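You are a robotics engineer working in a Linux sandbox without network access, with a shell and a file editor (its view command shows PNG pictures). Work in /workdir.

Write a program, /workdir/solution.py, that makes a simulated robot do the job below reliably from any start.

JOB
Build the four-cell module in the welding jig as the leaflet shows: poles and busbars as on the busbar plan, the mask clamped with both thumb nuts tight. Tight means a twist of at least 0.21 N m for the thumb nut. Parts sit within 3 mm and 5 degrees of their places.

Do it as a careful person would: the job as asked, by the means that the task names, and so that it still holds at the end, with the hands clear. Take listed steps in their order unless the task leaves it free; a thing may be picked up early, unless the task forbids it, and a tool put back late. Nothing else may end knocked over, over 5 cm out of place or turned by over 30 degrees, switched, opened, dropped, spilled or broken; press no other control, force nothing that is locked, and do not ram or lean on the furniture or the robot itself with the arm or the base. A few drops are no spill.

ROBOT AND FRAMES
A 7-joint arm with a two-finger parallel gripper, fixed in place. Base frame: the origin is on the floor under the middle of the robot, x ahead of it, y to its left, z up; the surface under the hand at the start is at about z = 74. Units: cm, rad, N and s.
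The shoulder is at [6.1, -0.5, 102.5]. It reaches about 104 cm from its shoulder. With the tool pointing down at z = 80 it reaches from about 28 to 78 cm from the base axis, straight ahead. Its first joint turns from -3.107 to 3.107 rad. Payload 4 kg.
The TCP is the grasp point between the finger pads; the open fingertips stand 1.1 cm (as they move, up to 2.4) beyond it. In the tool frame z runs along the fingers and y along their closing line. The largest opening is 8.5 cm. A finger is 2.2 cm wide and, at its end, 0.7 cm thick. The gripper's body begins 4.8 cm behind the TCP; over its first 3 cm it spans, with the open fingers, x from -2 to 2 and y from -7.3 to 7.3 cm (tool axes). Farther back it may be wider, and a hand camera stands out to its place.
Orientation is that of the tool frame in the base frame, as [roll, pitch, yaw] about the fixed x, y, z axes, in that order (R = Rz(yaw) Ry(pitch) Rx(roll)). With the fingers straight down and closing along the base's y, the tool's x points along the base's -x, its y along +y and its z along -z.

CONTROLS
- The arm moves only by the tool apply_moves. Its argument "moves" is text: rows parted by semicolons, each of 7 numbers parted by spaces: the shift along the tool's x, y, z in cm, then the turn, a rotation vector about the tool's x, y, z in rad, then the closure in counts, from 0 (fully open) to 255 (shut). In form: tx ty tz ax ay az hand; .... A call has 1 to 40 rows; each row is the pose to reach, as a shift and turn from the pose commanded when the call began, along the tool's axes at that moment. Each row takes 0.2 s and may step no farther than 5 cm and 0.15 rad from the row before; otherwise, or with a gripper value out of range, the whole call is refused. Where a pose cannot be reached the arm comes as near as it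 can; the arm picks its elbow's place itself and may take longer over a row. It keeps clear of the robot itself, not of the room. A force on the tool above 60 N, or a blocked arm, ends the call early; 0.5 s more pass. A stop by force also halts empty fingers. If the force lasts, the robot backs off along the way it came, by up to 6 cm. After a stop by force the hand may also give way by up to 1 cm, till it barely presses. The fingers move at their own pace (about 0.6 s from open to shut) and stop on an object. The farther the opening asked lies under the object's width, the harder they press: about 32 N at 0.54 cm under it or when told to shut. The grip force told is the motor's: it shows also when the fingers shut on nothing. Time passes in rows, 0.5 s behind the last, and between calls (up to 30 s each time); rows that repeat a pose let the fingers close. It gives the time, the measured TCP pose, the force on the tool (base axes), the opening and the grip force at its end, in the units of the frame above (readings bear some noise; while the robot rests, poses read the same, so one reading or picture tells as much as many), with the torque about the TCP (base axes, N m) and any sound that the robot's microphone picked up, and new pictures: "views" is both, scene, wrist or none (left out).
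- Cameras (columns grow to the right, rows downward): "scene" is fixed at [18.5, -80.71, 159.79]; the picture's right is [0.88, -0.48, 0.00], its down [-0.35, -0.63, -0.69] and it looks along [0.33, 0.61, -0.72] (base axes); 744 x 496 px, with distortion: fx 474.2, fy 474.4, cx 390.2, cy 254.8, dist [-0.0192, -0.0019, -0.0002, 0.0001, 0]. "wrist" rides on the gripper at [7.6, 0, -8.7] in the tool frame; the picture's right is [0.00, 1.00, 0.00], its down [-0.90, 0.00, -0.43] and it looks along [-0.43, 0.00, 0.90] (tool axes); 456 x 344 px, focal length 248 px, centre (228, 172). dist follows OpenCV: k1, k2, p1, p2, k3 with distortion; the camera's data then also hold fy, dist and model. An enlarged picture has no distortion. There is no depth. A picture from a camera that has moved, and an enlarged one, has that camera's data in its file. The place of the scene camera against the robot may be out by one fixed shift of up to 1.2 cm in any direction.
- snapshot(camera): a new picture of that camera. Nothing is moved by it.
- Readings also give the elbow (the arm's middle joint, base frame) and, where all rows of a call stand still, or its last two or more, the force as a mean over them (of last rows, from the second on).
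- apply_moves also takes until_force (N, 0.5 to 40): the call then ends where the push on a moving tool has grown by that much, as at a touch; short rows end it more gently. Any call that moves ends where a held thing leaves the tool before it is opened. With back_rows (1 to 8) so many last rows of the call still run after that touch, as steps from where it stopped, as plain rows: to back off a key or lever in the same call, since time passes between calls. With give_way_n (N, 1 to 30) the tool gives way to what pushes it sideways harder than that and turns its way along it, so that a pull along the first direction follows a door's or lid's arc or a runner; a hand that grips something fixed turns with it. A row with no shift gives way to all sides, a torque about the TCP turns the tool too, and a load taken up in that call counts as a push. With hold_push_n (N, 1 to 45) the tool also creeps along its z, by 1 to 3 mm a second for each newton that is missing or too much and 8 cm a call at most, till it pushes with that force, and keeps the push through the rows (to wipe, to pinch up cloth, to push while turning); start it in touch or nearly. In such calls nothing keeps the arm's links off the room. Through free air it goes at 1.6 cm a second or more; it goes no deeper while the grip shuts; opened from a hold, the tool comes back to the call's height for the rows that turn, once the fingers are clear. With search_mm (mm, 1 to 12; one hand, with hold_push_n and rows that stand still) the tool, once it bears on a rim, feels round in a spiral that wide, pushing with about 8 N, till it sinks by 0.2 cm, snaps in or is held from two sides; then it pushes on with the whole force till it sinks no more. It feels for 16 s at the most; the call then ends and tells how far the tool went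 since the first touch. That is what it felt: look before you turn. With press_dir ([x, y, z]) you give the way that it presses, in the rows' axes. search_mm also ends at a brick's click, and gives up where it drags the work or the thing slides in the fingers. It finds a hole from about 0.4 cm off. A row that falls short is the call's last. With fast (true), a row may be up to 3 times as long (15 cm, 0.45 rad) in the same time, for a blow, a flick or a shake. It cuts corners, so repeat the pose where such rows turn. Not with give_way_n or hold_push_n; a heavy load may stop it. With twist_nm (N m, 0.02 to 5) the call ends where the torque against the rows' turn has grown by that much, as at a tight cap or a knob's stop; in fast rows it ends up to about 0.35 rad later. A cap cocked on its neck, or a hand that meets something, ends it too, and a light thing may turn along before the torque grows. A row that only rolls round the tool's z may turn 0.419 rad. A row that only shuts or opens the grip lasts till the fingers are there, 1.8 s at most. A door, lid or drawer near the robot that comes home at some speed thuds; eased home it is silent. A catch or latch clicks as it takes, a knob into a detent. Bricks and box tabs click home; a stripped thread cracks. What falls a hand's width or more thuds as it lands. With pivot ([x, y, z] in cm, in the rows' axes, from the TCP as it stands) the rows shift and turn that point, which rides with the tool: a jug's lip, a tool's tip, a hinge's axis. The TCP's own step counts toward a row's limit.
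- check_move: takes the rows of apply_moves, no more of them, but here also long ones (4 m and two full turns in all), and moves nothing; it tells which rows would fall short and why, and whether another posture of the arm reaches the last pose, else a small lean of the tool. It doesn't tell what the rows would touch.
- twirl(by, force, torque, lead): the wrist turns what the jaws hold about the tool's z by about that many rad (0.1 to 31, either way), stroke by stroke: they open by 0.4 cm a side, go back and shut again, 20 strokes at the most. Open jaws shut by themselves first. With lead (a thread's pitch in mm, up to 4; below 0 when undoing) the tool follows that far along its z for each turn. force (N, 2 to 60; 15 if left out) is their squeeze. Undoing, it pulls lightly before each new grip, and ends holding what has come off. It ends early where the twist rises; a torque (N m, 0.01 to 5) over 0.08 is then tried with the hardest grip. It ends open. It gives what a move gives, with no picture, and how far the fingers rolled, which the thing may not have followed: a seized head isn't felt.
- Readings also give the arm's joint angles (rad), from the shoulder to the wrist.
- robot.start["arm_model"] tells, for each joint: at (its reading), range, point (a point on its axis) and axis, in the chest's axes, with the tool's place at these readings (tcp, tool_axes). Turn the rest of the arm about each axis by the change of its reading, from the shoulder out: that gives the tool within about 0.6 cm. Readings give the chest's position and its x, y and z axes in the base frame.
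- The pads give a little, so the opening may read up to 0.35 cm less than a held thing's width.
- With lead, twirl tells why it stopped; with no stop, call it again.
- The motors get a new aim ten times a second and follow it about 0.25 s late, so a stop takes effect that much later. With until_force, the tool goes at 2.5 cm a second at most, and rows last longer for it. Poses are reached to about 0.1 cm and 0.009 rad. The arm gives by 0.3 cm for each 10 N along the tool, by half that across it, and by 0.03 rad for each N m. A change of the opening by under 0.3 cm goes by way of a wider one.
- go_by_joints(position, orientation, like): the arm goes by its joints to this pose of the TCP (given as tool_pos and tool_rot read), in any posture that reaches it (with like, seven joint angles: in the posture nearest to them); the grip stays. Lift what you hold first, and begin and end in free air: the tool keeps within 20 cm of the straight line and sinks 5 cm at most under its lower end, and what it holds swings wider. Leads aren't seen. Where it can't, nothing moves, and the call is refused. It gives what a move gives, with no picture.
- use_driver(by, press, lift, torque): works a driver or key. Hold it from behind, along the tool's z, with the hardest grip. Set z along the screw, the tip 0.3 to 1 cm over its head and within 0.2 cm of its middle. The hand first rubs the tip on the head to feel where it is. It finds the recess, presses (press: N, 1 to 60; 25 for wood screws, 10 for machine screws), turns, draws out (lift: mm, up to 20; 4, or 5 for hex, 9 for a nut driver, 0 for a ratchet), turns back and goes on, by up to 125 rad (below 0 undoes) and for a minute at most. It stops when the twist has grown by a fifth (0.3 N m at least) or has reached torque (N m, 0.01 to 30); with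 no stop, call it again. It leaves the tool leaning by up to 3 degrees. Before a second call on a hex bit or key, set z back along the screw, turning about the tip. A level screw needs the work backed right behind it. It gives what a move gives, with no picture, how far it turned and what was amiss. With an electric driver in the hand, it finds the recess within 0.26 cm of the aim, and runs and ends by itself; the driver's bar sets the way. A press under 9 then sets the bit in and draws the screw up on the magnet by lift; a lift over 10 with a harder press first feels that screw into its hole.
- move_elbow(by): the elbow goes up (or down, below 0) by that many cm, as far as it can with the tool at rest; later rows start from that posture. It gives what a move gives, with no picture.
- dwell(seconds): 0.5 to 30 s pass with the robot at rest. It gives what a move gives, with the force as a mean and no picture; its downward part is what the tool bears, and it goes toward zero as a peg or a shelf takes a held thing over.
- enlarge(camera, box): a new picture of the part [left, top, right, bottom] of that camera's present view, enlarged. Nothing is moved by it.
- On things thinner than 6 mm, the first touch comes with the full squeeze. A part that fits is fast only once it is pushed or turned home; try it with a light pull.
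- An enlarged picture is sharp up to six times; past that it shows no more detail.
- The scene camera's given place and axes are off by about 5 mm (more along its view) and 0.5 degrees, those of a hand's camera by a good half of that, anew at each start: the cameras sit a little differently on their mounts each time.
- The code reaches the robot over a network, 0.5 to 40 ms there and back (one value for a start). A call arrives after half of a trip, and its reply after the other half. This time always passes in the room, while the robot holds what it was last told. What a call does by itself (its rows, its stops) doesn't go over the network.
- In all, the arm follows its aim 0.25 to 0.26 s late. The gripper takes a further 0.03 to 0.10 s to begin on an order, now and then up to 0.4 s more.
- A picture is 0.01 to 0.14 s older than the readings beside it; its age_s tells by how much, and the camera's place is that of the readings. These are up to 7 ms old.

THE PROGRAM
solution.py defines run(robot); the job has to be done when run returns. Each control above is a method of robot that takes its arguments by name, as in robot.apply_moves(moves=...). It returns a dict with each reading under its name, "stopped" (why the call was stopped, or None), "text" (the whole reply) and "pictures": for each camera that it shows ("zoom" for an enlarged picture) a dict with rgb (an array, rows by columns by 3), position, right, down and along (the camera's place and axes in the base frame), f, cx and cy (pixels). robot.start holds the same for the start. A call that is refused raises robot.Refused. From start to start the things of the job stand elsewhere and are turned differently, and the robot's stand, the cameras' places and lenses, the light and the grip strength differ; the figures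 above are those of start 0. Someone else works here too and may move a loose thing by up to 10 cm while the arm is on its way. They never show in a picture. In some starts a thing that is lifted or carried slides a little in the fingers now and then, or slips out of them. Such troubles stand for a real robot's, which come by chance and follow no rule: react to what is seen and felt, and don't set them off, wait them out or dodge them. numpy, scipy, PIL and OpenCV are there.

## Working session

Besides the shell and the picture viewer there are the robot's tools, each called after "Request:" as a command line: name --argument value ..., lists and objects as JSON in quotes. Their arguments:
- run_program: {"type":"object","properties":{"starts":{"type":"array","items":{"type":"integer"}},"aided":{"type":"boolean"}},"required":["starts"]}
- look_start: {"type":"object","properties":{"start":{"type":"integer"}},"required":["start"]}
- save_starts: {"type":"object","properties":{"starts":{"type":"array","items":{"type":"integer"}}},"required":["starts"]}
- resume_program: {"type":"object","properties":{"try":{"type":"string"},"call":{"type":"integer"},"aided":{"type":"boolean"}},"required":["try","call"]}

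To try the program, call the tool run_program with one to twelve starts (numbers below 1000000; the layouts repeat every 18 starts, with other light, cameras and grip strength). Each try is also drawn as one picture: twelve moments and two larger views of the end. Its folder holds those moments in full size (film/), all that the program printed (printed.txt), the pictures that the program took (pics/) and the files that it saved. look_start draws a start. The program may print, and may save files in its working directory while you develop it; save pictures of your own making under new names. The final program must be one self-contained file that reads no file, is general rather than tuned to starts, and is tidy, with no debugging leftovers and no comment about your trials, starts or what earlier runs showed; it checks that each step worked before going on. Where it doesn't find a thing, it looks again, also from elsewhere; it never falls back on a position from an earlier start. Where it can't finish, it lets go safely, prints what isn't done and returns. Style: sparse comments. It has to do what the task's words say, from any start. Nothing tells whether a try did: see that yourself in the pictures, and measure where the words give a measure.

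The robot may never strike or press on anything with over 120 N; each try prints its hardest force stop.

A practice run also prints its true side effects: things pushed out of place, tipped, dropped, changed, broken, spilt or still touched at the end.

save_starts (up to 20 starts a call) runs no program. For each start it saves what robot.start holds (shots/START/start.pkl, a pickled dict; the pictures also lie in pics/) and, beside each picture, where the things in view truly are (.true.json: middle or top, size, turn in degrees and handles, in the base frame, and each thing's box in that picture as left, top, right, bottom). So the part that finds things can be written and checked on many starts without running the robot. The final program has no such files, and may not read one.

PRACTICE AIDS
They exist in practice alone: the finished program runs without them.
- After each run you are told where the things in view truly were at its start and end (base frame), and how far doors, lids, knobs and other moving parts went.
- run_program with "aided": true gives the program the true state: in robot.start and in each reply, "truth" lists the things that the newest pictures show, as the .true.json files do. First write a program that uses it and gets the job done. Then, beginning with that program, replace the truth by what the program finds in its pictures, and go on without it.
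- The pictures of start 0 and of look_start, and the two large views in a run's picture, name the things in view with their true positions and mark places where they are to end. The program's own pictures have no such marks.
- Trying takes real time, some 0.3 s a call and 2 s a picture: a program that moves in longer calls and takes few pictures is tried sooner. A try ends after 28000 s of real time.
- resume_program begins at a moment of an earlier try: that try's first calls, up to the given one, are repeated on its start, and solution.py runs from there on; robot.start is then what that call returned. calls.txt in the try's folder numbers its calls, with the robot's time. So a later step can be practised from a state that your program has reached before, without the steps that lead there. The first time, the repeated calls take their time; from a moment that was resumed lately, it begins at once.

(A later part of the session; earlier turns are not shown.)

```bash
cd /workdir/dev; cat d_shapes.py g_move.py
```

```text
# ---------------------------------------------------------------- the things

GREEN, BLUE, RED, BLACK, CREAM, ORANGE, METAL, BRASS, COPPER, WHITE, HOLE, DARK, SHINY, EDGY, OPEN = range(15)
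CELL_SEATS = (4.62, 1.54, -1.54, -4.62)
PLATE_SEATS = (7.22, -7.22)
SLOT_SEATS = (3.08, 0.0, -3.08)
POST_SEATS = (10.76, -10.76)
POLE_ROW = 1.6
WALL_TOP, STACK_TOP, BOSS_TOP, PIN_TOP, STUD_TOP = 4.44, 11.0, 11.4, 12.0, 14.95


@functools.cache
def gripper_shape(opening, whole):
    s = Shape("hand")
    tip, y = tip_reach(opening), opening / 2
    for k in (1, -1):
        s.block([-1.1, k * y, tip - 3.8], [1.1, k * (y + 0.7), tip])
        s.block([-0.8, k * y, tip - 3.8], [0.8, k * (y + 1.4), tip - 0.7])
        s.block([-1.6, k * (y + 0.2), tip - 7], [1.6, k * (y + 3.0), tip - 3.8])
    span = 6.3 + 0.14 * opening
    s.block([-2, -span, -9.6], [2, span, -4.8])
    if whole:
        s.block([-3.8, -4.2, -20], [3.8, 4.2, -7.8])
        s.block([-5.7, -1.6, -12.4], [-3.7, 1.6, -8.5])
        s.block([3.7, -1.5, -13.3], [9.8, 1.5, -8.2])
        s.block([0, -4.6, -17.3], [7.7, 4.6, -13.3])
        s.block([-4.8, -4.8, -36], [4.8, 4.8, -20])
    return s.done()


def hand_shape(opening, whole=False):
    """The fingers and the palm; the whole hand also has the camera and the wrist."""
    return gripper_shape(round(float(opening), 1), whole)


def plain_shape(name, low, high):
    s = Shape(name)
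    s.block(low, high)
    return s.done()


def jig_shape():
    s = Shape("jig", 0.5)
    s.box([-6.7, -13.4, -1.2], [5.0, 13.4, 0], 0.05, 0.5, bottom=False)
    s.paint(METAL, [-6, 10, 0], [4.5, 13, 0], EZ, 1.5)
    s.paint(METAL, [-6, -13, 0], [4.5, -10, 0], EZ, 1.5)
    s.paint(METAL, [-1.5, -7, 0], [1.5, 7, 0], EZ, 1.5)
    for x in (-6.34, -4.39):
        s.line([x, -6.16, 0], [x, 6.16, 0], EZ, weight=0.5)
    for y in (-6.16, 6.16):
        s.line([-6.34, y, 0], [-4.39, y, 0], EZ, weight=0.5)
    for k, y in enumerate(CELL_SEATS):
        s.paint(BLACK if k % 2 else RED, [-6.1, y - 1.3, 0], [-4.6, y + 1.3, 0], EZ)
    for k in (1, -1):
        s.block([k * 3.17, -9.43, 0], [k * 3.97, 9.43, WALL_TOP])
        s.block([-3.17, k * 8.49, 0], [3.17, k * 9.43, WALL_TOP])
        s.paint(CREAM, [k * 3.5, -9, WALL_TOP], [k * 3.5, 9, WALL_TOP], EZ, 1)
        s.paint(CREAM, [-3, k * 8.96, WALL_TOP], [3, k * 8.96, WALL_TOP], EZ, 1)
        s.line([k * 3.97, -9.43, WALL_TOP], [k * 3.97, 9.43, WALL_TOP], EZ, k * EX, 0.1)
        s.line([-3.97, k * 9.43, WALL_TOP], [3.97, k * 9.43, WALL_TOP], EZ, k * EY, 0.1)
        s.line([-3.17, k * 8.49, WALL_TOP], [3.17, k * 8.49, WALL_TOP], EZ, -k * EY, 0.1)
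        for m in (1, -1):
            s.line([k * 3.97, m * 9.43, 0], [k * 3.97, m * 9.43, WALL_TOP], k * EX, m * EY, 0.1)
            s.line([k * 3.17, m * 5.95, WALL_TOP], [k * 3.17, m * 8.49, WALL_TOP], EZ, -k * EX, 0.1)
            for near, far in ((0.22, 2.86), (3.3, 5.95)):
                s.block([k * 2.77, m * near, 0], [k * 3.17, m * far, WALL_TOP])
                s.line([k * 2.77, m * near, WALL_TOP], [k * 2.77, m * far, WALL_TOP], EZ, -k * EX, 0.08)
                s.line([k * 2.77, m * near, 0], [k * 2.77, m * near, WALL_TOP], -k * EX, -m * EY, 0.06, 0.5)
                s.line([k * 2.77, m * far, 0], [k * 2.77, m * far, WALL_TOP], -k * EX, m * EY, 0.06, 0.5)
        s.rod(0, k * POST_SEATS[0], 0, 12.5, 0.88, 0.7)
        s.rod(0, k * POST_SEATS[0], 12.5, STUD_TOP, 0.375)
    return s.done()


def rack_shape():
    s = Shape("rack", 1.0)
    s.box([-10.98, -11.48, -0.8], [10.98, 11.48, 0], 0.15, bottom=False)
    s.paint(METAL, [-10.5, -11, 0], [10.5, 11, 0], EZ, 2.5)
    pockets = [(-6, y, 1.42) for y in (-7.5, -2.5, 2.5, 7.5)] + [(6, y, 1.27) for y in (3.5, 8.5)]
    for x, y, half in pockets + [(6, y, 0.2) for y in (-1.3, -5.1, -8.9)]:
        for k in (1, -1):
            s.box([x - 2.38, y + k * half, 0], [x + 2.38, y + k * (half + 0.5), 2.2], 0.05, 0.2, bottom=False)
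    return s.done()


PEDESTALS = ((-4, 7.5), (-4, 0), (-4, -7.5), (-9, 7.5), (-9, 0))


def tray_shape():
    s = Shape("tray", 1.0)
    s.box([-13.48, -12.48, -0.8], [13.48, 12.48, 0], 0.15, bottom=False)
    s.paint(METAL, [-13, -12, 0], [13, 12, 0], EZ, 2.5)
    for x, y in PEDESTALS:
        s.block([x - 0.7, y - 1.8, 0], [x + 0.7, y + 1.8, 1.0])
    return s.done()


def sign_shape(name, width, height):
    """A board that leans back by 30 degrees: x runs up its face from the lower edge, z out of it."""
    s = Shape(name, 1.2)
    y = width / 2
    s.block([0, -y, -8], [height, y, 0])
    s.line([0, -y, 0], [0, y, 0], EZ, -EX)
    s.paint(WHITE, [0.6, -y, 0], [0.6, y, 0], EZ, 3)
    s.paint(GREEN, [-1.2, -y, 1.2], [-1.2, y, 1.2], EZ, 3)
    for k in (1, -1):
        s.line([0, k * y, 0], [height, k * y, 0], EZ, k * EY)
        s.paint(WHITE, [0, k * (y - 0.6), 0], [height, k * (y - 0.6), 0], EZ, 2)
        s.paint(GREEN, [-1, k * (y + 1.2), 0], [7, k * (y + 1.2), 0], EZ, 0.8)
    return s.done()


def upright_shape(name, thickness, width, height, colour, radius):
    s = Shape(name)
    x, y = thickness / 2, width / 2
    s.box([-x, -y, 0], [x, y, height], radius)
    for k in (1, -1):
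        s.paint(colour, [k * x, 0.2 - y, 0.2], [k * x, y - 0.2, height - 0.2], k * EX, 1.8)
        if thickness > 1:
            s.paint(colour, [0.2 - x, k * y, 0.2], [x - 0.2, k * y, 6.6], k * EY, 1.1)
            s.rod(0, k * POLE_ROW, height, BOSS_TOP, 0.54, 0.5, 0.5)
            s.rod(0, k * POLE_ROW, BOSS_TOP, PIN_TOP, 0.25, 0.5, 0)
    return s


def cell_shape():
    s = upright_shape("cell", 2.7, 5.4, STACK_TOP, BLUE, 0.17)
    s.line([-1.23, 0.48, STACK_TOP], [1.23, 0.48, STACK_TOP], EZ)
    s.paint(BLUE, [-1.1, -2.5, 0], [1.1, 2.5, 0], -EZ, 1.3)
    for k in (1, -1):
        s.paint(RED, [k * 0.9, 0.6, STACK_TOP], [k * 0.9, 2.5, STACK_TOP], EZ)
        s.paint(RED, [k * 0.7, 2.7, 7], [k * 0.7, 2.7, 10.4], EY, 1.1)
    return s.done()


def plate_shape():
    s = upright_shape("end plate", 2.4, 6.2, STACK_TOP, BLACK, 0.12)
    s.paint(BLACK, [-1, -2.9, 0], [1, 2.9, 0], -EZ, 1.3)
    s.paint(BLACK, [-1, -0.8, STACK_TOP], [1, 0.8, STACK_TOP], EZ, 0.9)
    for k, normal in itertools.product((1, -1), (EZ, EX, -EX)):
        s.paint(BRASS, [0, k * POLE_ROW - 0.3, 11.35], [0, k * POLE_ROW + 0.3, 11.35], normal, 0.3)
    return s.done()


def separator_shape():
    s = upright_shape("separator", 0.3, 6.2, 9.8, CREAM, 0.03)
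    s.paint(CREAM, [0, -3, 9.8], [0, 3, 9.8], EZ, 1.5)
    for k in (1, -1):
        s.paint(CREAM, [0, k * 3.1, 4.5], [0, k * 3.1, 9.6], k * EY, 1.7)
    return s.done()


def pole_places():
    return [np.array([x, y, 0]) for x in CELL_SEATS + PLATE_SEATS for y in (POLE_ROW, -POLE_ROW)]


def cover_shape():
    s = Shape("cover")
    s.box([-8.4, -2.7, 0], [8.4, 2.7, 0.4], 0.02)
    for z, normal in ((0.4, EZ), (0, -EZ)):
        for place in pole_places():
            s.ring(place + z * EZ, 0.65, normal, -1, 8)
        s.paint(ORANGE, [-8.4, -0.6, z], [8.4, 0.6, z], normal, 0.8)
        for y in (-2.45, 2.45):
            s.paint(ORANGE, [-8.4, y, z], [8.4, y, z], normal, 1.5)
    return s.done()


def mask_shape():
    s = Shape("mask")
    s.box([-12.2, -2.7, 1.3], [12.2, 2.7, 1.9], 0.02)
    s.block([-7.8, -2.2, 0], [7.8, 2.2, 1.3])
    for place in pole_places():
        s.ring(place + 1.9 * EZ, 0.4, EZ, -1, 8)
        s.paint(HOLE, place + 1.9 * EZ, place + 1.9 * EZ, EZ)
        for radius in (0.4, 0.67):
            s.ring(place, radius, -EZ, 0, 6)
        for rim in (place + 0.54 * heading(k * PI / 2) for k in range(4)):
            s.paint(COPPER, rim, rim, -EZ)
    for k, (z, normal) in itertools.product((1, -1), ((1.9, EZ), (1.3, -EZ))):
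        s.ring(np.array([k * POST_SEATS[0], 0, z]), 0.43, normal, -1, 10)
        s.paint(METAL, [0, -0.8, z], [k * 9.6, 0.8, z], normal, 1.6)
        s.paint(METAL, [k * 8.5, -2.7, z], [k * 12.2, 2.7, z], normal, 2.4)
    return s.done()


def busbar_shape(name, length, span, colour, sleeve):
    s = Shape(name, 0.25)
    s.box([-length / 2, -0.9, 0], [length / 2, 0.9, 0.15], 0.02)
    s.block([-0.445, -0.9, 0.15], [0.445, 0.9, 1.1])
    for k in (1, -1):
        for z, normal in ((0.15, EZ), (0, -EZ)):
            s.ring(np.array([k * span, 0, z]), 0.36, normal, -1, 10)
            for y in (-0.62, 0.62):
                s.paint(colour, [k * 0.6, y, z], [k * length / 2, y, z], normal, 0.5)
        s.line([k * 0.445, -0.9, 1.13], [k * 0.445, 0.9, 1.13], EZ, k * EX, 0.44)
        s.paint(sleeve, [k * 0.445, -0.8, 0.3], [k * 0.445, 0.8, 0.8], k * EX, 0.4)
        arch = [(0.445, 0.15), (0.445, 0.69), (0.36, 0.95), (0.15, 1.11), (-0.15, 1.11), (-0.36, 0.95),
                (-0.445, 0.69), (-0.445, 0.15)]
        for (x0, z0), (x1, z1) in zip(arch, arch[1:]):
            s.line([x0, k * 0.9, z0], [x1, k * 0.9, z1], k * EY, unit([z1 - z0, 0, x0 - x1]), weight=0.7)
            rim = [0.4 * (x0 + x1), k * 0.9, 0.46 * (z0 + z1)]
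            s.paint(sleeve, rim, rim, k * EY)
        s.paint(colour, [-length / 2, k * 0.9, 0.075], [length / 2, k * 0.9, 0.075], k * EY, 0.4)
    s.paint(sleeve, [-0.3, -0.8, 1.1], [0.3, 0.8, 1.1], EZ, 0.35)
    return s.done()


def nut_shape():
    """A knurled head on a narrow collar."""
    s = Shape("thumb nut", 0.25)
    s.rod(0, 0, 0.6, 1.68, 1.37, 1, 0)
    s.rod(0, 0, 0, 0.6, 0.89, 1, 0)
    s.ring(1.68 * EZ, 1.32, EZ, 1, 24)
    s.ring(0.6 * EZ, 1.36, -EZ, 1, 24)
    s.ring(0 * EZ, 0.89, -EZ, 1, 18)
    for z, normal in ((1.68, EZ), (0, -EZ)):
        s.ring(z * EZ, 0.42, normal, -1, 12)
    for out in (heading(k * PI / 4) for k in range(8)):
        for place, normal in ((0.9 * out + 1.68 * EZ, EZ), (0.66 * out, -EZ), (1.37 * out + 1.14 * EZ, out)):
            s.paint(BRASS, place, place, normal)
    return s.done()


TABLE, DOT = plain_shape("table", [-100, -120, -20], [100, 120, 0]), plain_shape("dot", [-0.01] * 3, [0.01] * 3)
WALL, PADS = plain_shape("wall", [-150, 0, -80], [150, 20, 150]), plain_shape("pads", [-1.1, -5, -3.8], [1.1, 5, 0])
JIG, RACK, TRAY = jig_shape(), rack_shape(), tray_shape()
LEAFLET, PLAN = sign_shape("leaflet", 42, 30), sign_shape("plan", 30, 21.2)
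CELL, PLATE, SEPARATOR = cell_shape(), plate_shape(), separator_shape()
COVER, MASK, NUT = cover_shape(), mask_shape(), nut_shape()
LINK = busbar_shape("link busbar", 4.68, 1.54, SHINY, SHINY)
RED_BAR = busbar_shape("red end busbar", 4.15, 1.3, COPPER, RED)
BLACK_BAR = busbar_shape("black end busbar", 4.15, 1.3, COPPER, DARK)
BUSBARS = (RED_BAR, BLACK_BAR, LINK)
SMALL = BUSBARS + (NUT,)
STOCK = {CELL: 4, PLATE: 2, COVER: 1, SEPARATOR: 3, MASK: 1, NUT: 2, RED_BAR: 1, BLACK_BAR: 1, LINK: 3}


# ---------------------------------------------------------------- moving about and looking

CRUISE = 19.0


class Mover:
    """Takes the hand across the table, clear of what stands there, and keeps the bench up to date."""

    def __init__(self, robot):
        self.robot, self.arm, self.bench = robot, Arm(robot), Bench()
        self.held = self.leads = None
        self.setbacks = 0

    def room(self, poses, opening, held=None, but=None):
        """The gap that the hand and what it holds leave at each of the poses."""
        scene = self.bench.scene(but)
        gaps = clearance(hand_shape(opening, True), poses, scene)
        return gaps if held is None else np.minimum(gaps, clearance(held.shape, poses @ held.T, scene))

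    def way_up(self, T, opening, held=None, but=None):
        """A path from T to the height at which the hand crosses the table, or None."""
        low = lowest(hand_shape(opening, True), T)
        if held is not None:
            low = min(low, lowest(held.shape, T @ held.T))
        rise = self.bench.ground + CRUISE - low
        if rise <= 0:
            return [T]
        inward = -self.arm.outward(T[:3, 3])
        ways = [[rise * EZ]] + [[min(first, rise) * EZ, rise * EZ + back * inward]
                                for back in (4, 8, 13, 18) for first in (12, 7, 3, 0.5)]
        ways.insert(5, [rise * T[:3, 2] / min(T[2, 2], -0.5)])
        ways += [[rise * EZ + back * inward] for back in (6, 12, -6)]
        best, best_gap = None, -0.15
        for way in ways:
            path = [T] + [shifted(T, shift) for shift in way]
            if all(self.arm.reaches(P) for P in path[1:]):
                poses = dense(path)
                gaps = self.room(poses, opening, held, but)
                wanted = np.minimum(gaps[0] + 0.08 * np.arange(len(poses)), 1.2)
                if np.all(gaps >= wanted - 0.05):
                    return path
                if gaps.min() - min(gaps[0], 0.3) > best_gap:
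                    best, best_gap = path, gaps.min() - min(gaps[0], 0.3)
        return best

    def check_hold(self):
        held = self.held
        if held is not None and (self.arm.width < 0.6 * held.reading - 0.05 or "left" in (self.arm.reply["stopped"] or "")):
            self.held = None
            raise Trouble("the %s slipped out of the fingers" % held.shape.name, apply(self.arm.aim @ held.T, held.shape.middle))

    def go(self, path, speed=3.5, **options):
        """Follows a path; anything but the touch that was asked for is trouble."""
        done = self.arm.follow(path, speed, **options)
        self.check_hold()
        if not done and not options:
            reason = self.arm.reply["stopped"]
            if reason:
                self.arm.follow([T for T in self.arm.trail[::-1] if gap(T, self.arm.aim)[0] < 8], 1.0)
            raise Trouble("the arm was stopped: %s" % (reason or "out of reach"))
        return done

    def untwist(self):
        """Lifts the hand well clear, as far as the joints allow, and restores the arm's usual posture."""
        arm, ground = self.arm, self.bench.ground
        up = self.way_up(arm.aim, arm.width, self.held) or [arm.aim]
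        arm.follow(up + [shifted(up[-1], 6 * EZ)] * arm.reaches(shifted(up[-1], 6 * EZ)))
        out = unit(arm.outward(arm.aim[:3, 3]) * [1, 0.5, 0] + 0.5 * EX)
        arm.untwist(arm.shoulder * [1, 1, 0] + 42 * out + (ground + 42) * EZ)
        self.check_hold()

    def travel(self, T):
        arm, opening = self.arm, self.arm.width
        if arm.twisted():
            self.untwist()
        up, down = (self.way_up(P, opening, self.held) for P in (arm.aim, T))
        if down is None:
            raise Trouble("there is no free way to the place")
        up = up or [arm.aim, backed(arm.aim, 10)]
        spin = arm.present_spin()
        spin += wrap(arm.spin(up[-1]) - spin)
        routes = []
        for bow in ((0, 0), (0, 4), (-6, 2), (-6, 8), (6, 4), (-14, 6), (-14, 14)):
            path = arm.arc(up[-1], down[-1], spin, arm.spin(down[-1]), bow)
            merit_ = min(self.room(np.array(path), opening, self.held).min(), 1.8)
            routes.append((merit_ - 2 * (not all(arm.reaches(P) for P in path[:-1])), path))
            if routes[-1][0] >= 1.8:
                break
        merit_, path = max(routes, key=lambda route: round(route[0], 1))
        if merit_ < -1.7:
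            raise Trouble("there is no free way across the table")
        self.go(up[1:] + path + down[-2::-1], 3.5 if self.held is None or self.held.firm else 1.5)

    def picture(self, target=None, radius=None):
        """The wrist camera's whole view, or the part of it round a point."""
        if target is None:
            return View(self.robot.snapshot(camera="wrist")["pictures"]["wrist"], self.arm.width)
        whole = self.robot.start["pictures"]["wrist"]
        size = np.array(whole["rgb"].shape[1::-1])
        local = apply(inv(self.arm.measured() @ CAMERA_MOUNT @ View.fix), target)
        half = np.clip(radius / local[2] * whole["f"] / size[1], 1 / 12, 0.5) * size
        centre = np.clip(local[:2] / local[2] * whole["f"] + size / 2, half, size - half)
        box = np.round(np.r_[centre - half, centre + half]).astype(int).tolist()
        return View(self.robot.enlarge(camera="wrist", box=box)["pictures"]["zoom"], self.arm.width)

    def viewpoint(self, target, distance, spin, slant=(0, 0)):
        """A tool pose from which the camera looks at the target; slant leans the tool outward and to the left."""
        out = self.arm.outward(target)
        for farther, more in itertools.product((0, 5, 10), (0, 0.2, -0.2, 0.4, 0.6)):
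            z = unit(-EZ + (slant[0] + more) * out + slant[1] * np.cross(EZ, out))
            T = self.arm.with_spin(target - 18 * z, z, spin)
            T = shifted(T, target - apply(T @ CAMERA_MOUNT, (distance + farther) * unit([0, -0.12, 1])))
            if self.arm.allows(T, 0.5) and self.room(T[None], MAX_OPENING)[0] > 2.5 and self.way_up(T, MAX_OPENING):
                return T
        return None

    def look_round(self, target, distance, stations, shots):
        """Pictures from several sides; a station is (spin, slant) and a shot is (point, radius)."""
        if abs(stations[0][0] - self.arm.present_spin()) > abs(stations[-1][0] - self.arm.present_spin()):
            stations = stations[::-1]
        views = []
        for spin, slant in stations:
            T = self.viewpoint(target, distance, spin, slant)
            if T is not None:
                self.travel(T)
                self.arm.rest()
                views += [self.picture(*shot) for shot in shots]
        return views

    def survey(self, radius=46, turn=0.0):
        """Pictures of the whole table, in two sweeps that look opposite ways."""
        arm = self.arm
        sweeps = [[(angle, PI / 2 + turn) for angle in (1.0, 0.6, 0.15, -0.3, -0.75)],
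                  [(angle, -PI / 2 + turn) for angle in (-1.15, -0.7, -0.25, 0.2, 0.65)]]
        views = []
        for angle, spin in sum(sweeps[::-1] if arm.present_spin() < 0 else sweeps, []):
            centre = np.r_[arm.shoulder[:2], self.bench.ground + 39]
            poses = np.array([arm.with_spin(centre + radius * heading(share * angle), -EZ, spin) for share in (1, 0.85, 0.7)])
            self.travel(poses[np.argmax(np.minimum(self.room(poses, MAX_OPENING), 1))])
            views.append(self.picture())
        return views

    def calibrate(self, overview):
        """Fixes the jig's place and the camera's seat on the hand from close views of the jig."""
        bench = self.bench
        middle = apply(bench.jig.T, [-0.5, 0, 4])
        stations = [(-2.2, (0.3, 0)), (-1.3, (0, 0.4)), (-0.4, (-0.15, -0.3)), (0.4, (0.45, 0)), (1.3, (0, -0.4)),
                    (2.2, (0, 0.25))]
        views = self.look_round(middle, 29, stations, [(middle, 12)])
        bench.align([bench.jig, bench.tray, bench.rack], views + overview, (1.2, 0.7, 0.4, 0.2, 0.12, 0.1),
                    LEVEL + [0, 0, 0.3, 0, 0, 0], 0.54)
        bench.table.T[2, 3] = bench.jig.T[2, 3] - 1.2
        bench.tray.T[2, 3] = bench.rack.T[2, 3] = bench.ground + 0.8

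    def look_again(self, place, distance=30, reach=28):
        """Looks at a part of the table from all round, forgets what has gone and finds what is missing."""
        bench = self.bench
        self.arm.set_opening(MAX_OPENING)
        middle = np.r_[place[:2], bench.ground + 4]
        stations = [(-2.2, (0.3, 0)), (-0.8, (0, 0.25)), (0.8, (0, -0.25)), (2.2, (0.1, 0))]
        views = self.look_round(middle, distance, stations, [(), (middle, 10)])
        if not views:
            return
        whole, close = views[::2], views[1::2]
        for body in [body for body in bench.loose if np.linalg.norm((body.middle - middle)[:2]) < 16]:
            bench.review(close if body.shape in SMALL else whole, [body])
        for tumbled in (False, True):
            bench.find_parts([shape for shape in STOCK if shape not in SMALL], whole, middle, 14, tumbled, 4)
            bench.find_parts(SMALL, close, middle, 14, tumbled, 4)
            if reach > 14:
                bench.find_parts(STOCK, whole, middle, reach, tumbled, 4)

    def search_table(self):
        """Looks for missing parts all over the table, from high up."""
        bench = self.bench
        self.arm.set_opening(MAX_OPENING)
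        views = self.survey(52, 0.5)
        bench.review(views, [body for body in bench.loose if body.shape not in SMALL])
        for tumbled in (False, True):
            bench.find_parts(STOCK, views, tumbled=tumbled, beyond=4)

    def hunt(self, shape):
        """Looks for a lost part where it was last seen, where it is kept, from high up, and patch by patch."""
        bench = self.bench
        if not self.leads:
            seen = [doubt.middle for doubt in bench.doubts if doubt.shape is shape]
            patches = [patch for step in (20, 17) for patch in bench.places(step, beyond=-4)]
            self.leads = iter(seen[:-3:-1] + [bench.holder(shape).middle, None] + patches)
        for place in self.leads:
            if place is None:
                self.search_table()
            else:
                self.look_again(place, 26, 14)
            if any(body.shape is shape for body in bench.loose):
                return

    def take_stock(self):
        bench = self.bench
        self.arm.set_opening(MAX_OPENING)
        views = self.survey(turn=0.2 * self.setbacks)
        bench.find_fixtures(views)
        bench.find_parts([CELL, PLATE], views)
        self.calibrate(views)
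        bench.find_parts([COVER, MASK, NUT], views)
        for holder, place, shapes in ((bench.rack, [6, -5, 5], [SEPARATOR]), (bench.tray, [-6.5, 0, 0.7], BUSBARS)):
            middle = apply(holder.T, place)
            close = self.look_round(middle, 27, [(-1.4, (0, 0)), (0.1, (0.25, 0)), (1.5, (0, 0))], [(middle, 13)])
            bench.find_parts(shapes, close, middle, 13)
        bench.find_parts([CELL, PLATE, COVER, MASK], views, tumbled=True)
        for holder in (bench.rack, bench.tray):
            if holder in map(bench.holder, bench.lacking(STOCK)):
                self.look_again(holder.middle)
        if bench.lacking(STOCK):
            self.search_table()
```

```bash
cd /workdir/dev; cat x_dev.py tools.py; cat /tmp/x_flip.py; cat /tmp/q17.py; cat /tmp/q14.py; cat t.sh make.sh
```

```text
# ================= development tracing (not part of the final program)
import time as _time, pickle as _pickle, traceback as _tb
np.set_printoptions(suppress=True, precision=2, linewidth=200)
_log = open("trace.txt", "w")
_st = dict(n=0, pic=0, depth=0, t=0.0)
def LOG(*a):
    print("%6.1f #%d" % (_st["t"], _st["n"]), " " * _st["depth"], *a, file=_log, flush=True)
def _p(T):
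    return "%s r%s" % (T[:3, 3], np.round(np.degrees(rotvec(T[:3, :3])), 1))
_init = Arm.__init__
def _ai(s, robot):
    _st["start"] = dict(arm_model=robot.start["arm_model"], f=robot.start["pictures"]["wrist"]["f"]); _init(s, robot)
Arm.__init__ = _ai
_send = Arm.send
def _as(s, poses, grips=None, **o):
    r = _send(s, poses, grips, **o)
    if not r and not s.reply["stopped"]:
        LOG("SHORT", len(poses), _p(poses[-1]), "got", _p(s.measured()), s.reply["joint angles"], " | ".join(l for l in s.reply["text"].split("\n") if not l.startswith(("t:", "tool_", "ft_", "moment", "width", "grasp_f", "joint an", "chest"))))
    return r
Arm.send = _as
class _Robot:
    def __init__(s, r): s.r, s.start, s.Refused = r, r.start, r.Refused
    def __getattr__(s, name):
        def call(**k):
            _st["n"] += 1
            r = getattr(s.r, name)(**k)
            _st["t"] = r.get("t", _st["t"])
            if name in ("snapshot", "enlarge"):
                _st["pic"] += 1
            else:
                opts = {a: b for a, b in k.items() if a != "moves"}
                if r.get("stopped") or "heard" in r["text"] or "reach" in r["text"] or name not in ("apply_moves", "dwell") or (opts and name != "dwell" and np.linalg.norm(r.get("ft_force", 0)) > 7):
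                    txt = r["text"] if name not in ("apply_moves", "dwell") or (r.get("stopped") and not opts) or "reach" in r["text"] or "heard" in r["text"] else (r["stopped"] or "")[:90]
                    txt = " | ".join(l for l in txt.split("\n") if not l.startswith(("t:", "tool_", "ft_", "moment", "width", "grasp_f", "joint an", "elbow", "chest")))
                    LOG(name, opts, np.array(r.get("tool_pos", 0)), "F", np.array(r.get("ft_force", 0)), "w", r.get("width"), txt)
            return r
        return call
_views = []
def _wrap(cls, name, after=None, quiet=False):
    old = getattr(cls, name)
    def new(self, *a, **k):
        if not quiet: LOG(name, *[x.shape.name + _p(x.T) if isinstance(x, Body) else x.name if isinstance(x, Shape) else "" for x in a])
        _st["depth"] += not quiet
        t = _time.process_time()
        try:
            r = old(self, *a, **k)
        except Trouble as e:
            if not getattr(e, "seen", 0): LOG("TROUBLE", name, e); e.seen = 1
            raise
        finally:
            _st["depth"] -= not quiet
        if after: after(self, r, *a)
        if quiet and _time.process_time() - t > 4: LOG(name, "cpu %.0f" % (_time.process_time() - t))
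        return r
    setattr(cls, name, new)
def _b(b): return (b.shape.name, b.T.copy(), b.held, b.score, getattr(b, "width", 0))
def _state(m):
    B = m.bench
    return dict(fix=View.fix, gain=View.gain, border=B.border, fixtures=[_b(b) for b in B.fixtures], loose=[_b(b) for b in B.loose],
                mounted=[_b(b) for b in B.mounted], held=m.held and _b(m.held), aim=m.arm.aim, grip=m.arm.grip)
def _keep(m, v, *a):
    c = v.reported
    _views.append(dict(n=_st["n"], pic=dict(rgb=cv2.imencode(".jpg", v.rgb, [cv2.IMWRITE_JPEG_QUALITY, 97, cv2.IMWRITE_JPEG_SAMPLING_FACTOR, cv2.IMWRITE_JPEG_SAMPLING_FACTOR_444])[1].tobytes(), f=v.f, cx=v.centre[0] + .5, cy=v.centre[1] + .5, position=c[:3, 3], along=c[:3, 2], down=c[:3, 1]), width=v.opening, state=_state(m)))
_states = {}
def _mark(m, *a): _states[_st["n"]] = _state(m)
_wrap(Mover, "picture", _keep, True)
def _stock(m, r):
    LOG("fix", _p(View.fix), "ground", m.bench.ground)
    for b in m.bench.scene(): LOG("  ", b.shape.name, _p(b.T), "%.2f" % b.score)
_wrap(Mover, "take_stock", _stock)
_wrap(Bench, "find_parts", None, True)
_seek = seek
def seek(shape, count, views, places, *a):
    t = _time.process_time(); r = _seek(shape, count, views, places, *a)
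    if _st["n"] > 50 or len(r) < count: LOG("seek", shape.name, count, len(places), "tumbled" * bool(a[3:4] and a[3]), [_p(b.T) + " %.2f" % b.score for b in r], "cpu %.0f" % (_time.process_time() - t))
    return r
_wrap(Planner, "plan", lambda m, r, body, *a: LOG("plan final", r[2], "open %.1f/%.1f run %.1f lean %.2f/%.2f spin %.2f merit %.2f" % (r[0].opening, r[0].grip.width, r[0].run, lean(body.T @ r[0].grip.T), lean(r[1] @ r[0].grip.T), m.arm.spin(body.T @ r[0].grip.T), r[0].merit), "to", _p(r[1])), True)
_wrap(Bench, "confirm", lambda m, r, body, *a: LOG("confirm", body.shape.name, r, _p(body.T), "%.2f" % body.score), True)
def _hold(m, v, *a):
    P = inv(m.bench.jig.T) @ v.tool @ m.held.T
    LOG("hold", m.held.T[:3, 3], "pitch %.1f" % np.degrees(np.arctan2(m.held.T[0, 2], -m.held.T[2, 2])), "%.2f" % m.held.score, "jig", P[:3, 3], "up", np.degrees(P[:2, 2]), "yaw %.1f" % np.degrees(np.arctan2(P[1, 0], P[0, 0])), "w", m.arm.width, "F", m.arm.force)
_wrap(Handler, "measure_hold", _hold, True)
for _n in ("take", "set_down", "put_aside", "lay_over"): _wrap(Handler, _n, _mark)
for _n in ("look_again", "search_table"): _wrap(Mover, _n, _mark)
_wrap(Handler, "let_go", lambda m, b, *a: LOG("left at", _p(inv(m.bench.jig.T) @ b.T)), True)
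_wrap(Builder, "nut_gap", lambda m, r, nut, seat: LOG("nut gap %.2f score %.2f" % (r, nut.score), "tool", (inv(seat) @ m.arm.measured())[:3, 3]), True)
_wrap(Builder, "give_way", lambda m, r: LOG("give way", r), True)
for _n in ("hover", "insert", "run_down", "clamp", "reach_for"): _wrap(Builder, _n, _mark)
_wrap(Builder, "lower", lambda m, r, seat, *a: LOG("lowered to %.2f" % m.height(seat)), True)
_wrap(Builder, "best_fit", lambda m, b, body, views, favour: LOG("inspect" if favour < 0.13 else "recheck", b.shape.name, _p(inv(body.seat) @ b.T), "%.2f ev %.0f views %d" % (b.score, b.evidence, len(views))), True)
_wrap(Builder, "inspect", None, True)
_wrap(Builder, "recover", None)
_wrap(Builder, "make_way", None)
_unt = Mover.untwist
def _u(m):
    LOG("UNTWIST", m.arm.reply["joint angles"]); _unt(m); LOG("untwisted", m.arm.reply["joint angles"])
Mover.untwist = _u
_mount = Builder.do_step
def _f(m, *a):
    _mark(m); LOG("STEP", a[0], STEPS[a[0]][0].name, m.arm.reply["joint angles"])
    try: return _mount(m, *a)
    except Trouble as e:
        if not getattr(e, "seen", 0): LOG("TROUBLE mount", e); e.seen = 1
        raise
Builder.do_step = _f
_run = run
def run(robot):
    t = _time.time()
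    try:
        _run(_Robot(robot))
    except Exception:
        LOG(_tb.format_exc()); print(_tb.format_exc()[-300:])
    finally:
        LOG("END real %.0f cpu %.0f" % (_time.time() - t, _time.process_time()))
        _pickle.dump(dict(views=_views, states=_states, start=_st.get("start")), open("trace.pkl", "wb"))
import sys,pickle,importlib.util,glob
import numpy as np,cv2
np.set_printoptions(suppress=True,precision=3,linewidth=170)
src=''.join(open(f).read() for f in sorted(glob.glob('/workdir/dev/[a-w]_*.py')))
open('/tmp/lib_all.py','w').write(src)
sys.path.insert(0,'/tmp')
from lib_all import *
import lib_all
def load(f,tag=None):
    return [View(d['pic'],d['width']) for d in pickle.load(open(f,'rb')) if tag is None or d['tag']==tag]
def ortho(v,c,w,h,res=0.03,u=-EY,up=EX,grid=1.0):
    # picture: right=u, up=up, centred at c
    a=(np.arange(int(w/res))+.5)*res-w/2; b=h/2-(np.arange(int(h/res))+.5)*res
    P=np.array(c,float)+a[None,:,None]*u+b[:,None,None]*up
    px,_=v.project(P); im=sample(v.rgb,px).copy(); im[~v.inside(px,0)]=0
    if grid:
        for k in np.arange(-int(w/2/grid),int(w/2/grid)+1):
            x=int((k*grid+w/2)/res); cv2.line(im,(x,0),(x,8 if k%5 else 16),(255,255,0),1)
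        for k in np.arange(-int(h/2/grid),int(h/2/grid)+1):
            y=int((h/2-k*grid)/res); cv2.line(im,(0,y),(8 if k%5 else 16,y),(255,255,0),1)
    return im
def show(ims,cols=3,f='/tmp/a.png',sc=1):
    ims=[cv2.resize(i,None,fx=sc,fy=sc,interpolation=cv2.INTER_AREA if sc<1 else cv2.INTER_CUBIC) if sc!=1 else i for i in ims]
    w=max(i.shape[1] for i in ims);h=max(i.shape[0] for i in ims)
    M=np.zeros((h*(-(-len(ims)//cols)),w*cols,3),np.uint8)
    for k,i in enumerate(ims): M[k//cols*h:k//cols*h+i.shape[0],k%cols*w:k%cols*w+i.shape[1]]=i
    cv2.imwrite(f,M[...,::-1])
def draw(v,bodies,scene=(),sc=2,crop=None):
    im=cv2.resize(v.rgb,None,fx=sc,fy=sc,interpolation=cv2.INTER_CUBIC)
    for b in bodies:
        e=Edges(b,v,list(scene)+[x for x in bodies if x not in scene],0.12)
        if not e.count: continue
        _,m,l=e.misses(0.06)
        for p,n,k in zip(e.pixels,e.normal,l):
            t=np.array([n[1],-n[0]])*1.5; c=(p+.5)*sc-.5
            cv2.line(im,tuple(((c-t)*16).astype(int)),tuple(((c+t)*16).astype(int)),(0,255,0) if k>.4 else (255,0,255),1,cv2.LINE_AA,4)
    return im
def fit_dims(make,P,free,body,views,scene=(),reaches=(0.4,0.25,0.15,0.1,0.1),slack=LEVEL,others=(),calibrate=False):
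    P=dict(P); anchor=body.T.copy()
    for reach in reaches:
        body.shape=make(**P)
        if calibrate: fit([body]+list(others),views,scene,(reach,),slack,calibrate=True)
        E=[e for e in (Edges(body,v,scene,reach) for v in views) if e.count]
        D=[]
        for e in E:
            T=body.seen_from(e.view); base=outline(body.shape,T,e.view.eye)[0]
            D.append(np.stack([(outline(make(**{**P,k:P[k]+1e-5}),T,e.view.eye)[0]-base)[e.index]/1e-5 for k in free],2) if len(E)<4 else None) if len(E)<4 else None
        if len(E)>=4:
            sh=[make(**{**P,k:P[k]+1e-5}) for k in free]; D=[]
            for e in E:
                T=body.seen_from(e.view); base=outline(body.shape,T,e.view.eye)[0]
                D.append(np.stack([(outline(s,T,e.view.eye)[0]-base)[e.index]/1e-5 for s in sh],2))
        for tol in reach*np.array([.7,.45,.3,.25,.25]):
            st=np.r_[slack**-2.,np.full(len(free),4.)]; H=np.diag(st); g=st*np.r_[offset(body.T,anchor,body.shape.middle),np.zeros(len(free))]
            ms=[]
            for e,d in zip(E,D):
                w,m,l=e.misses(tol); pull=e.pull(w); T=body.seen_from(e.view)
                fr=e.view.tool[:3,:3] if body.held else np.eye(3)
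                J=np.hstack([pull@fr,np.cross(w-apply(T,body.shape.middle),pull)@fr,np.einsum('ni,nik->nk',pull@T[:3,:3],d)])
                W=e.weight*l**2/(.06**2+e.scale**2); H+=J.T@(J*W[:,None]); g+=J.T@(W*m); ms+=list(m[l>.3])
            s=-np.linalg.solve(H,g)
            body.T=shifted(turned(body.T,s[3:6],body.middle),s[:3])
            for k,x in zip(free,s[6:]): P[k]+=x
            for e,d in zip(E,D): e.points=e.points+d@s[6:]
    body.shape=make(**P); sd=np.sqrt(np.diag(np.linalg.inv(H)))[6:]
    print(', '.join(f'{k}={P[k]:.3f}({x:.3f})' for k,x in zip(free,sd)),'| rms %.3f n %d/%d'%(np.sqrt(np.mean(np.square(ms))),len(ms),sum(e.count for e in E)),body.T[:3,3],np.degrees(rotvec(body.T[:3,:3])))
    return P
ALL={s.name:s for s in (TABLE,WALL,JIG,RACK,TRAY,LEAFLET,PLAN,CELL,PLATE,SEPARATOR,COVER,MASK,NUT,LINK,RED_BAR,BLACK_BAR)}
ALL.update({'flat cell':CELL,'insulating cover':COVER,'welding mask':MASK})
Z=lambda d:rot(np.radians(d)*EZ)
def world(k):
    View.fix,View.gain,border,L=pickle.load(open(f'/workdir/dev/world{k}.pkl','rb'))
    B=Bench(); B.border=border; B.fixtures=[]
    for n,T,s in L:
        b=Body(ALL[n],T); b.score=s; (B.loose if b.shape in STOCK else B.fixtures).append(b)
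    B.table,B.jig,B.tray,B.rack=B.fixtures[:4]
    return B
def around(vs,p,r=9,n=6,px=200):
    out=[]
    for v in vs:
        u,d=v.project(np.array(p,float))
        if v.inside(u,0):
            h=r/d*v.f; M=np.array([[px/2/h,0,px/2-u[0]*px/2/h],[0,px/2/h,px/2-u[1]*px/2/h]]); out.append(cv2.warpAffine(v.rgb,M,(px,px),flags=cv2.INTER_CUBIC))
    return (out+[np.zeros((px,px,3),np.uint8)]*n)[:n]
def mkbody(t):
    b=Body(ALL[t[0]],t[1].copy(),t[2]); b.score=t[3]; b.width=t[4]; return b
def mkbench(s):
    View.fix,View.gain=s['fix'],s['gain']
    B=Bench(); B.border=s['border']; B.fixtures,B.loose,B.mounted=([mkbody(t) for t in s[k]] for k in ('fixtures','loose','mounted'))
    if len(B.fixtures)>3: B.table,B.jig,B.tray,B.rack=B.fixtures[:4]
    return B,(s['held'] and mkbody(s['held']))
_tr={}
def trace(run):
    if run not in _tr: _tr[run]=pickle.load(open(glob.glob(f'/workdir/runs/{run}')[0]+'/trace.pkl','rb'))
    return _tr[run]
def tv(run,n):
    """view, bench, held at call n"""
    d=[v for v in trace(run)['views'] if v['n']>=n][0]
    pic=dict(d['pic']); pic['rgb']=cv2.imdecode(np.frombuffer(pic['rgb'],np.uint8),1)
    return (View(pic,d['width']),)+mkbench(d['state'])
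def over(run,n,sc=1.3,plain=False):
    v,B,h=tv(run,n); bs=[b for b in B.scene() if b.shape is not TABLE]+([h] if h else [])
    im=draw(v,[] if plain else bs,bs,sc); cv2.putText(im,str(n),(3,15),0,.5,(255,255,0),1); return im
def topmap(B,extra=(),sc=4.2):
    im=np.full((int(85*sc),int(130*sc),3),255,np.uint8)
    px=lambda p:np.round(np.stack([(65-p[...,1])*sc,(100-p[...,0])*sc],-1)*16).astype(np.int32)
    cv2.polylines(im,[px(B.border)],True,(0,150,0),1,cv2.LINE_AA,4)
    for r in (72,):
        cv2.polylines(im,[px(np.array([[6.1,-.5,0]+r*heading(a) for a in np.linspace(-1.2,1.2,50)]))],False,(255,0,0),1,cv2.LINE_AA,4)
    C={CELL:(0,0,255),PLATE:(0,0,0),COVER:(255,120,0),NUT:(200,160,0),MASK:(150,0,150),RED_BAR:(255,0,0)}
    for b in B.scene()[1:]+list(extra):
        for k in b.shape.blocks:
            P=apply(b.T,k[:3]+k[3:6]*np.array(list(itertools.product((1,-1),repeat=3))))
            cv2.polylines(im,[cv2.convexHull(px(P))],True,C.get(b.shape,(130,130,130)),1,cv2.LINE_AA,4)
    return im
class _R: pass
def mk(run,n):
    t=trace(run); r=_R(); am=t['start']['arm_model']
    r.start={'arm_model':am,'chest position':[0,0,102.48],'tool_pos':[45,0,110],'tool_rot':[PI,0,PI],'width':8.5,'joint angles':am['at']}
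    S={v['n']:v['state'] for v in t['views']}; S.update(t['states']); k=max(k for k in S if k<=n)
    m=Builder(r); m.bench,m.held=mkbench(S[k]); m.arm.aim=S[k]['aim']; return m
def P_(T): return "%s r%s" % (T[:3, 3].round(2), np.round(np.degrees(rotvec(T[:3, :3])), 1))

def _run(robot):
    m=Builder(robot); B=m.bench; m.take_stock()
    seats=m.seats(*STEPS[15]); body=[b for b in B.loose if b.shape is MASK][0]
    W=pose(3.2*EZ,INVERTED)
    def first(body, seats):
        T=body.T; body.T=T@W
        try:
            for margin, pick in itertools.product(MARGINS, m.picks(body, END_GRIPS)):
                place = m.place_to_lay(body, pick, margin)
                if place is not None:
                    LOG("first", _p(place)); return pick._replace(squeeze=0.25,grip=Grip(W@pick.grip.T,5.4)), shifted(place@W,-0.8*EZ), False
        finally:
            body.T=T
    m.set_down(m.take(body, [])[0]); body=B.loose[-1]
    m.plan=first
    m.set_down(m.take(body,seats)[0]); del m.plan
    c=B.loose[-1].middle
    B.loose.pop(); m.look_again(c)
    for i in range(3):
        try:
            m.fetch(MASK,seats); m.measure_hold(True); break
        except Trouble as e:
            print(e); m.recover(e)
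    m.withdraw()
import sys,time,re,glob,os; sys.path.insert(0,'/workdir/dev')
from tools import *
m=mk('025_start86',637); b=[b for b in m.bench.loose if b.shape is BLACK_BAR][0]; print(b.T)
P=m.picks(b,turning_grips(b.shape)); print(len(P))
for p in P[::2]: print(p.grip.width,apply(p.grip.T,tip_reach(p.grip.width)*EZ),p.grip.T[:3,2],'%.2f'%p.merit,[round(float(lean(pose(rotation=r)@p.grip.T)),2) for r in m.rests(b.shape)])
ns=[v['n'] for v in trace('025_start86')['views'] if 620<v['n']<=637]
show(around([tv('025_start86',n)[0] for n in ns[1::2]],b.middle,6,4,300),4)
import sys,time,re; sys.path.insert(0,'/workdir/dev')
from tools import *
ims=[];im2=[]
for run,n in (('025_start72',589),('025_start81',827),('025_start87',668),('025_start87',626)):
    v,B,h=tv(run,n); g=Body(NUT,h.T.copy(),True); g.T[:3,3]=[0,0,2.72]
    fit([g],[v],B.scene(),(.5,.25,.1),SQUARE_HOLD); fit([h],[v],B.scene(),(.25,.1),SQUARE_HOLD)
    print(run,h.T[:3,3],h.score,g.T[:3,3],g.score)
    ims.append(draw(v,[h],[],1.5)[50:480,130:560]); im2.append(draw(v,[g],[],1.5)[50:480,130:560])
show(ims+im2,4,sc=.85)
#!/bin/bash
# t.sh run_start 'from' 'to' [maxlines]
sed -n "/$2/,/$3/p" /workdir/runs/${1/_/_start}/trace.txt | sed 's/mean force: [^|]*| //; s/: the force on the tool.*//; s/apply_moves {.until_force.: /uf /; s/  */ /g; s/\[ /[/g; s/ \]/]/g; s/plan final/plan/' | grep -v -E "seek .*\[\] cpu|find_parts cpu" | uniq -f2 | cut -c1-${W:-170} | head -${4:-60}
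#!/bin/sh
cd /workdir/dev; cat [a-w]_*.py "$@" > ../solution.py; python -m py_compile ../solution.py; wc -l ../solution.py
```

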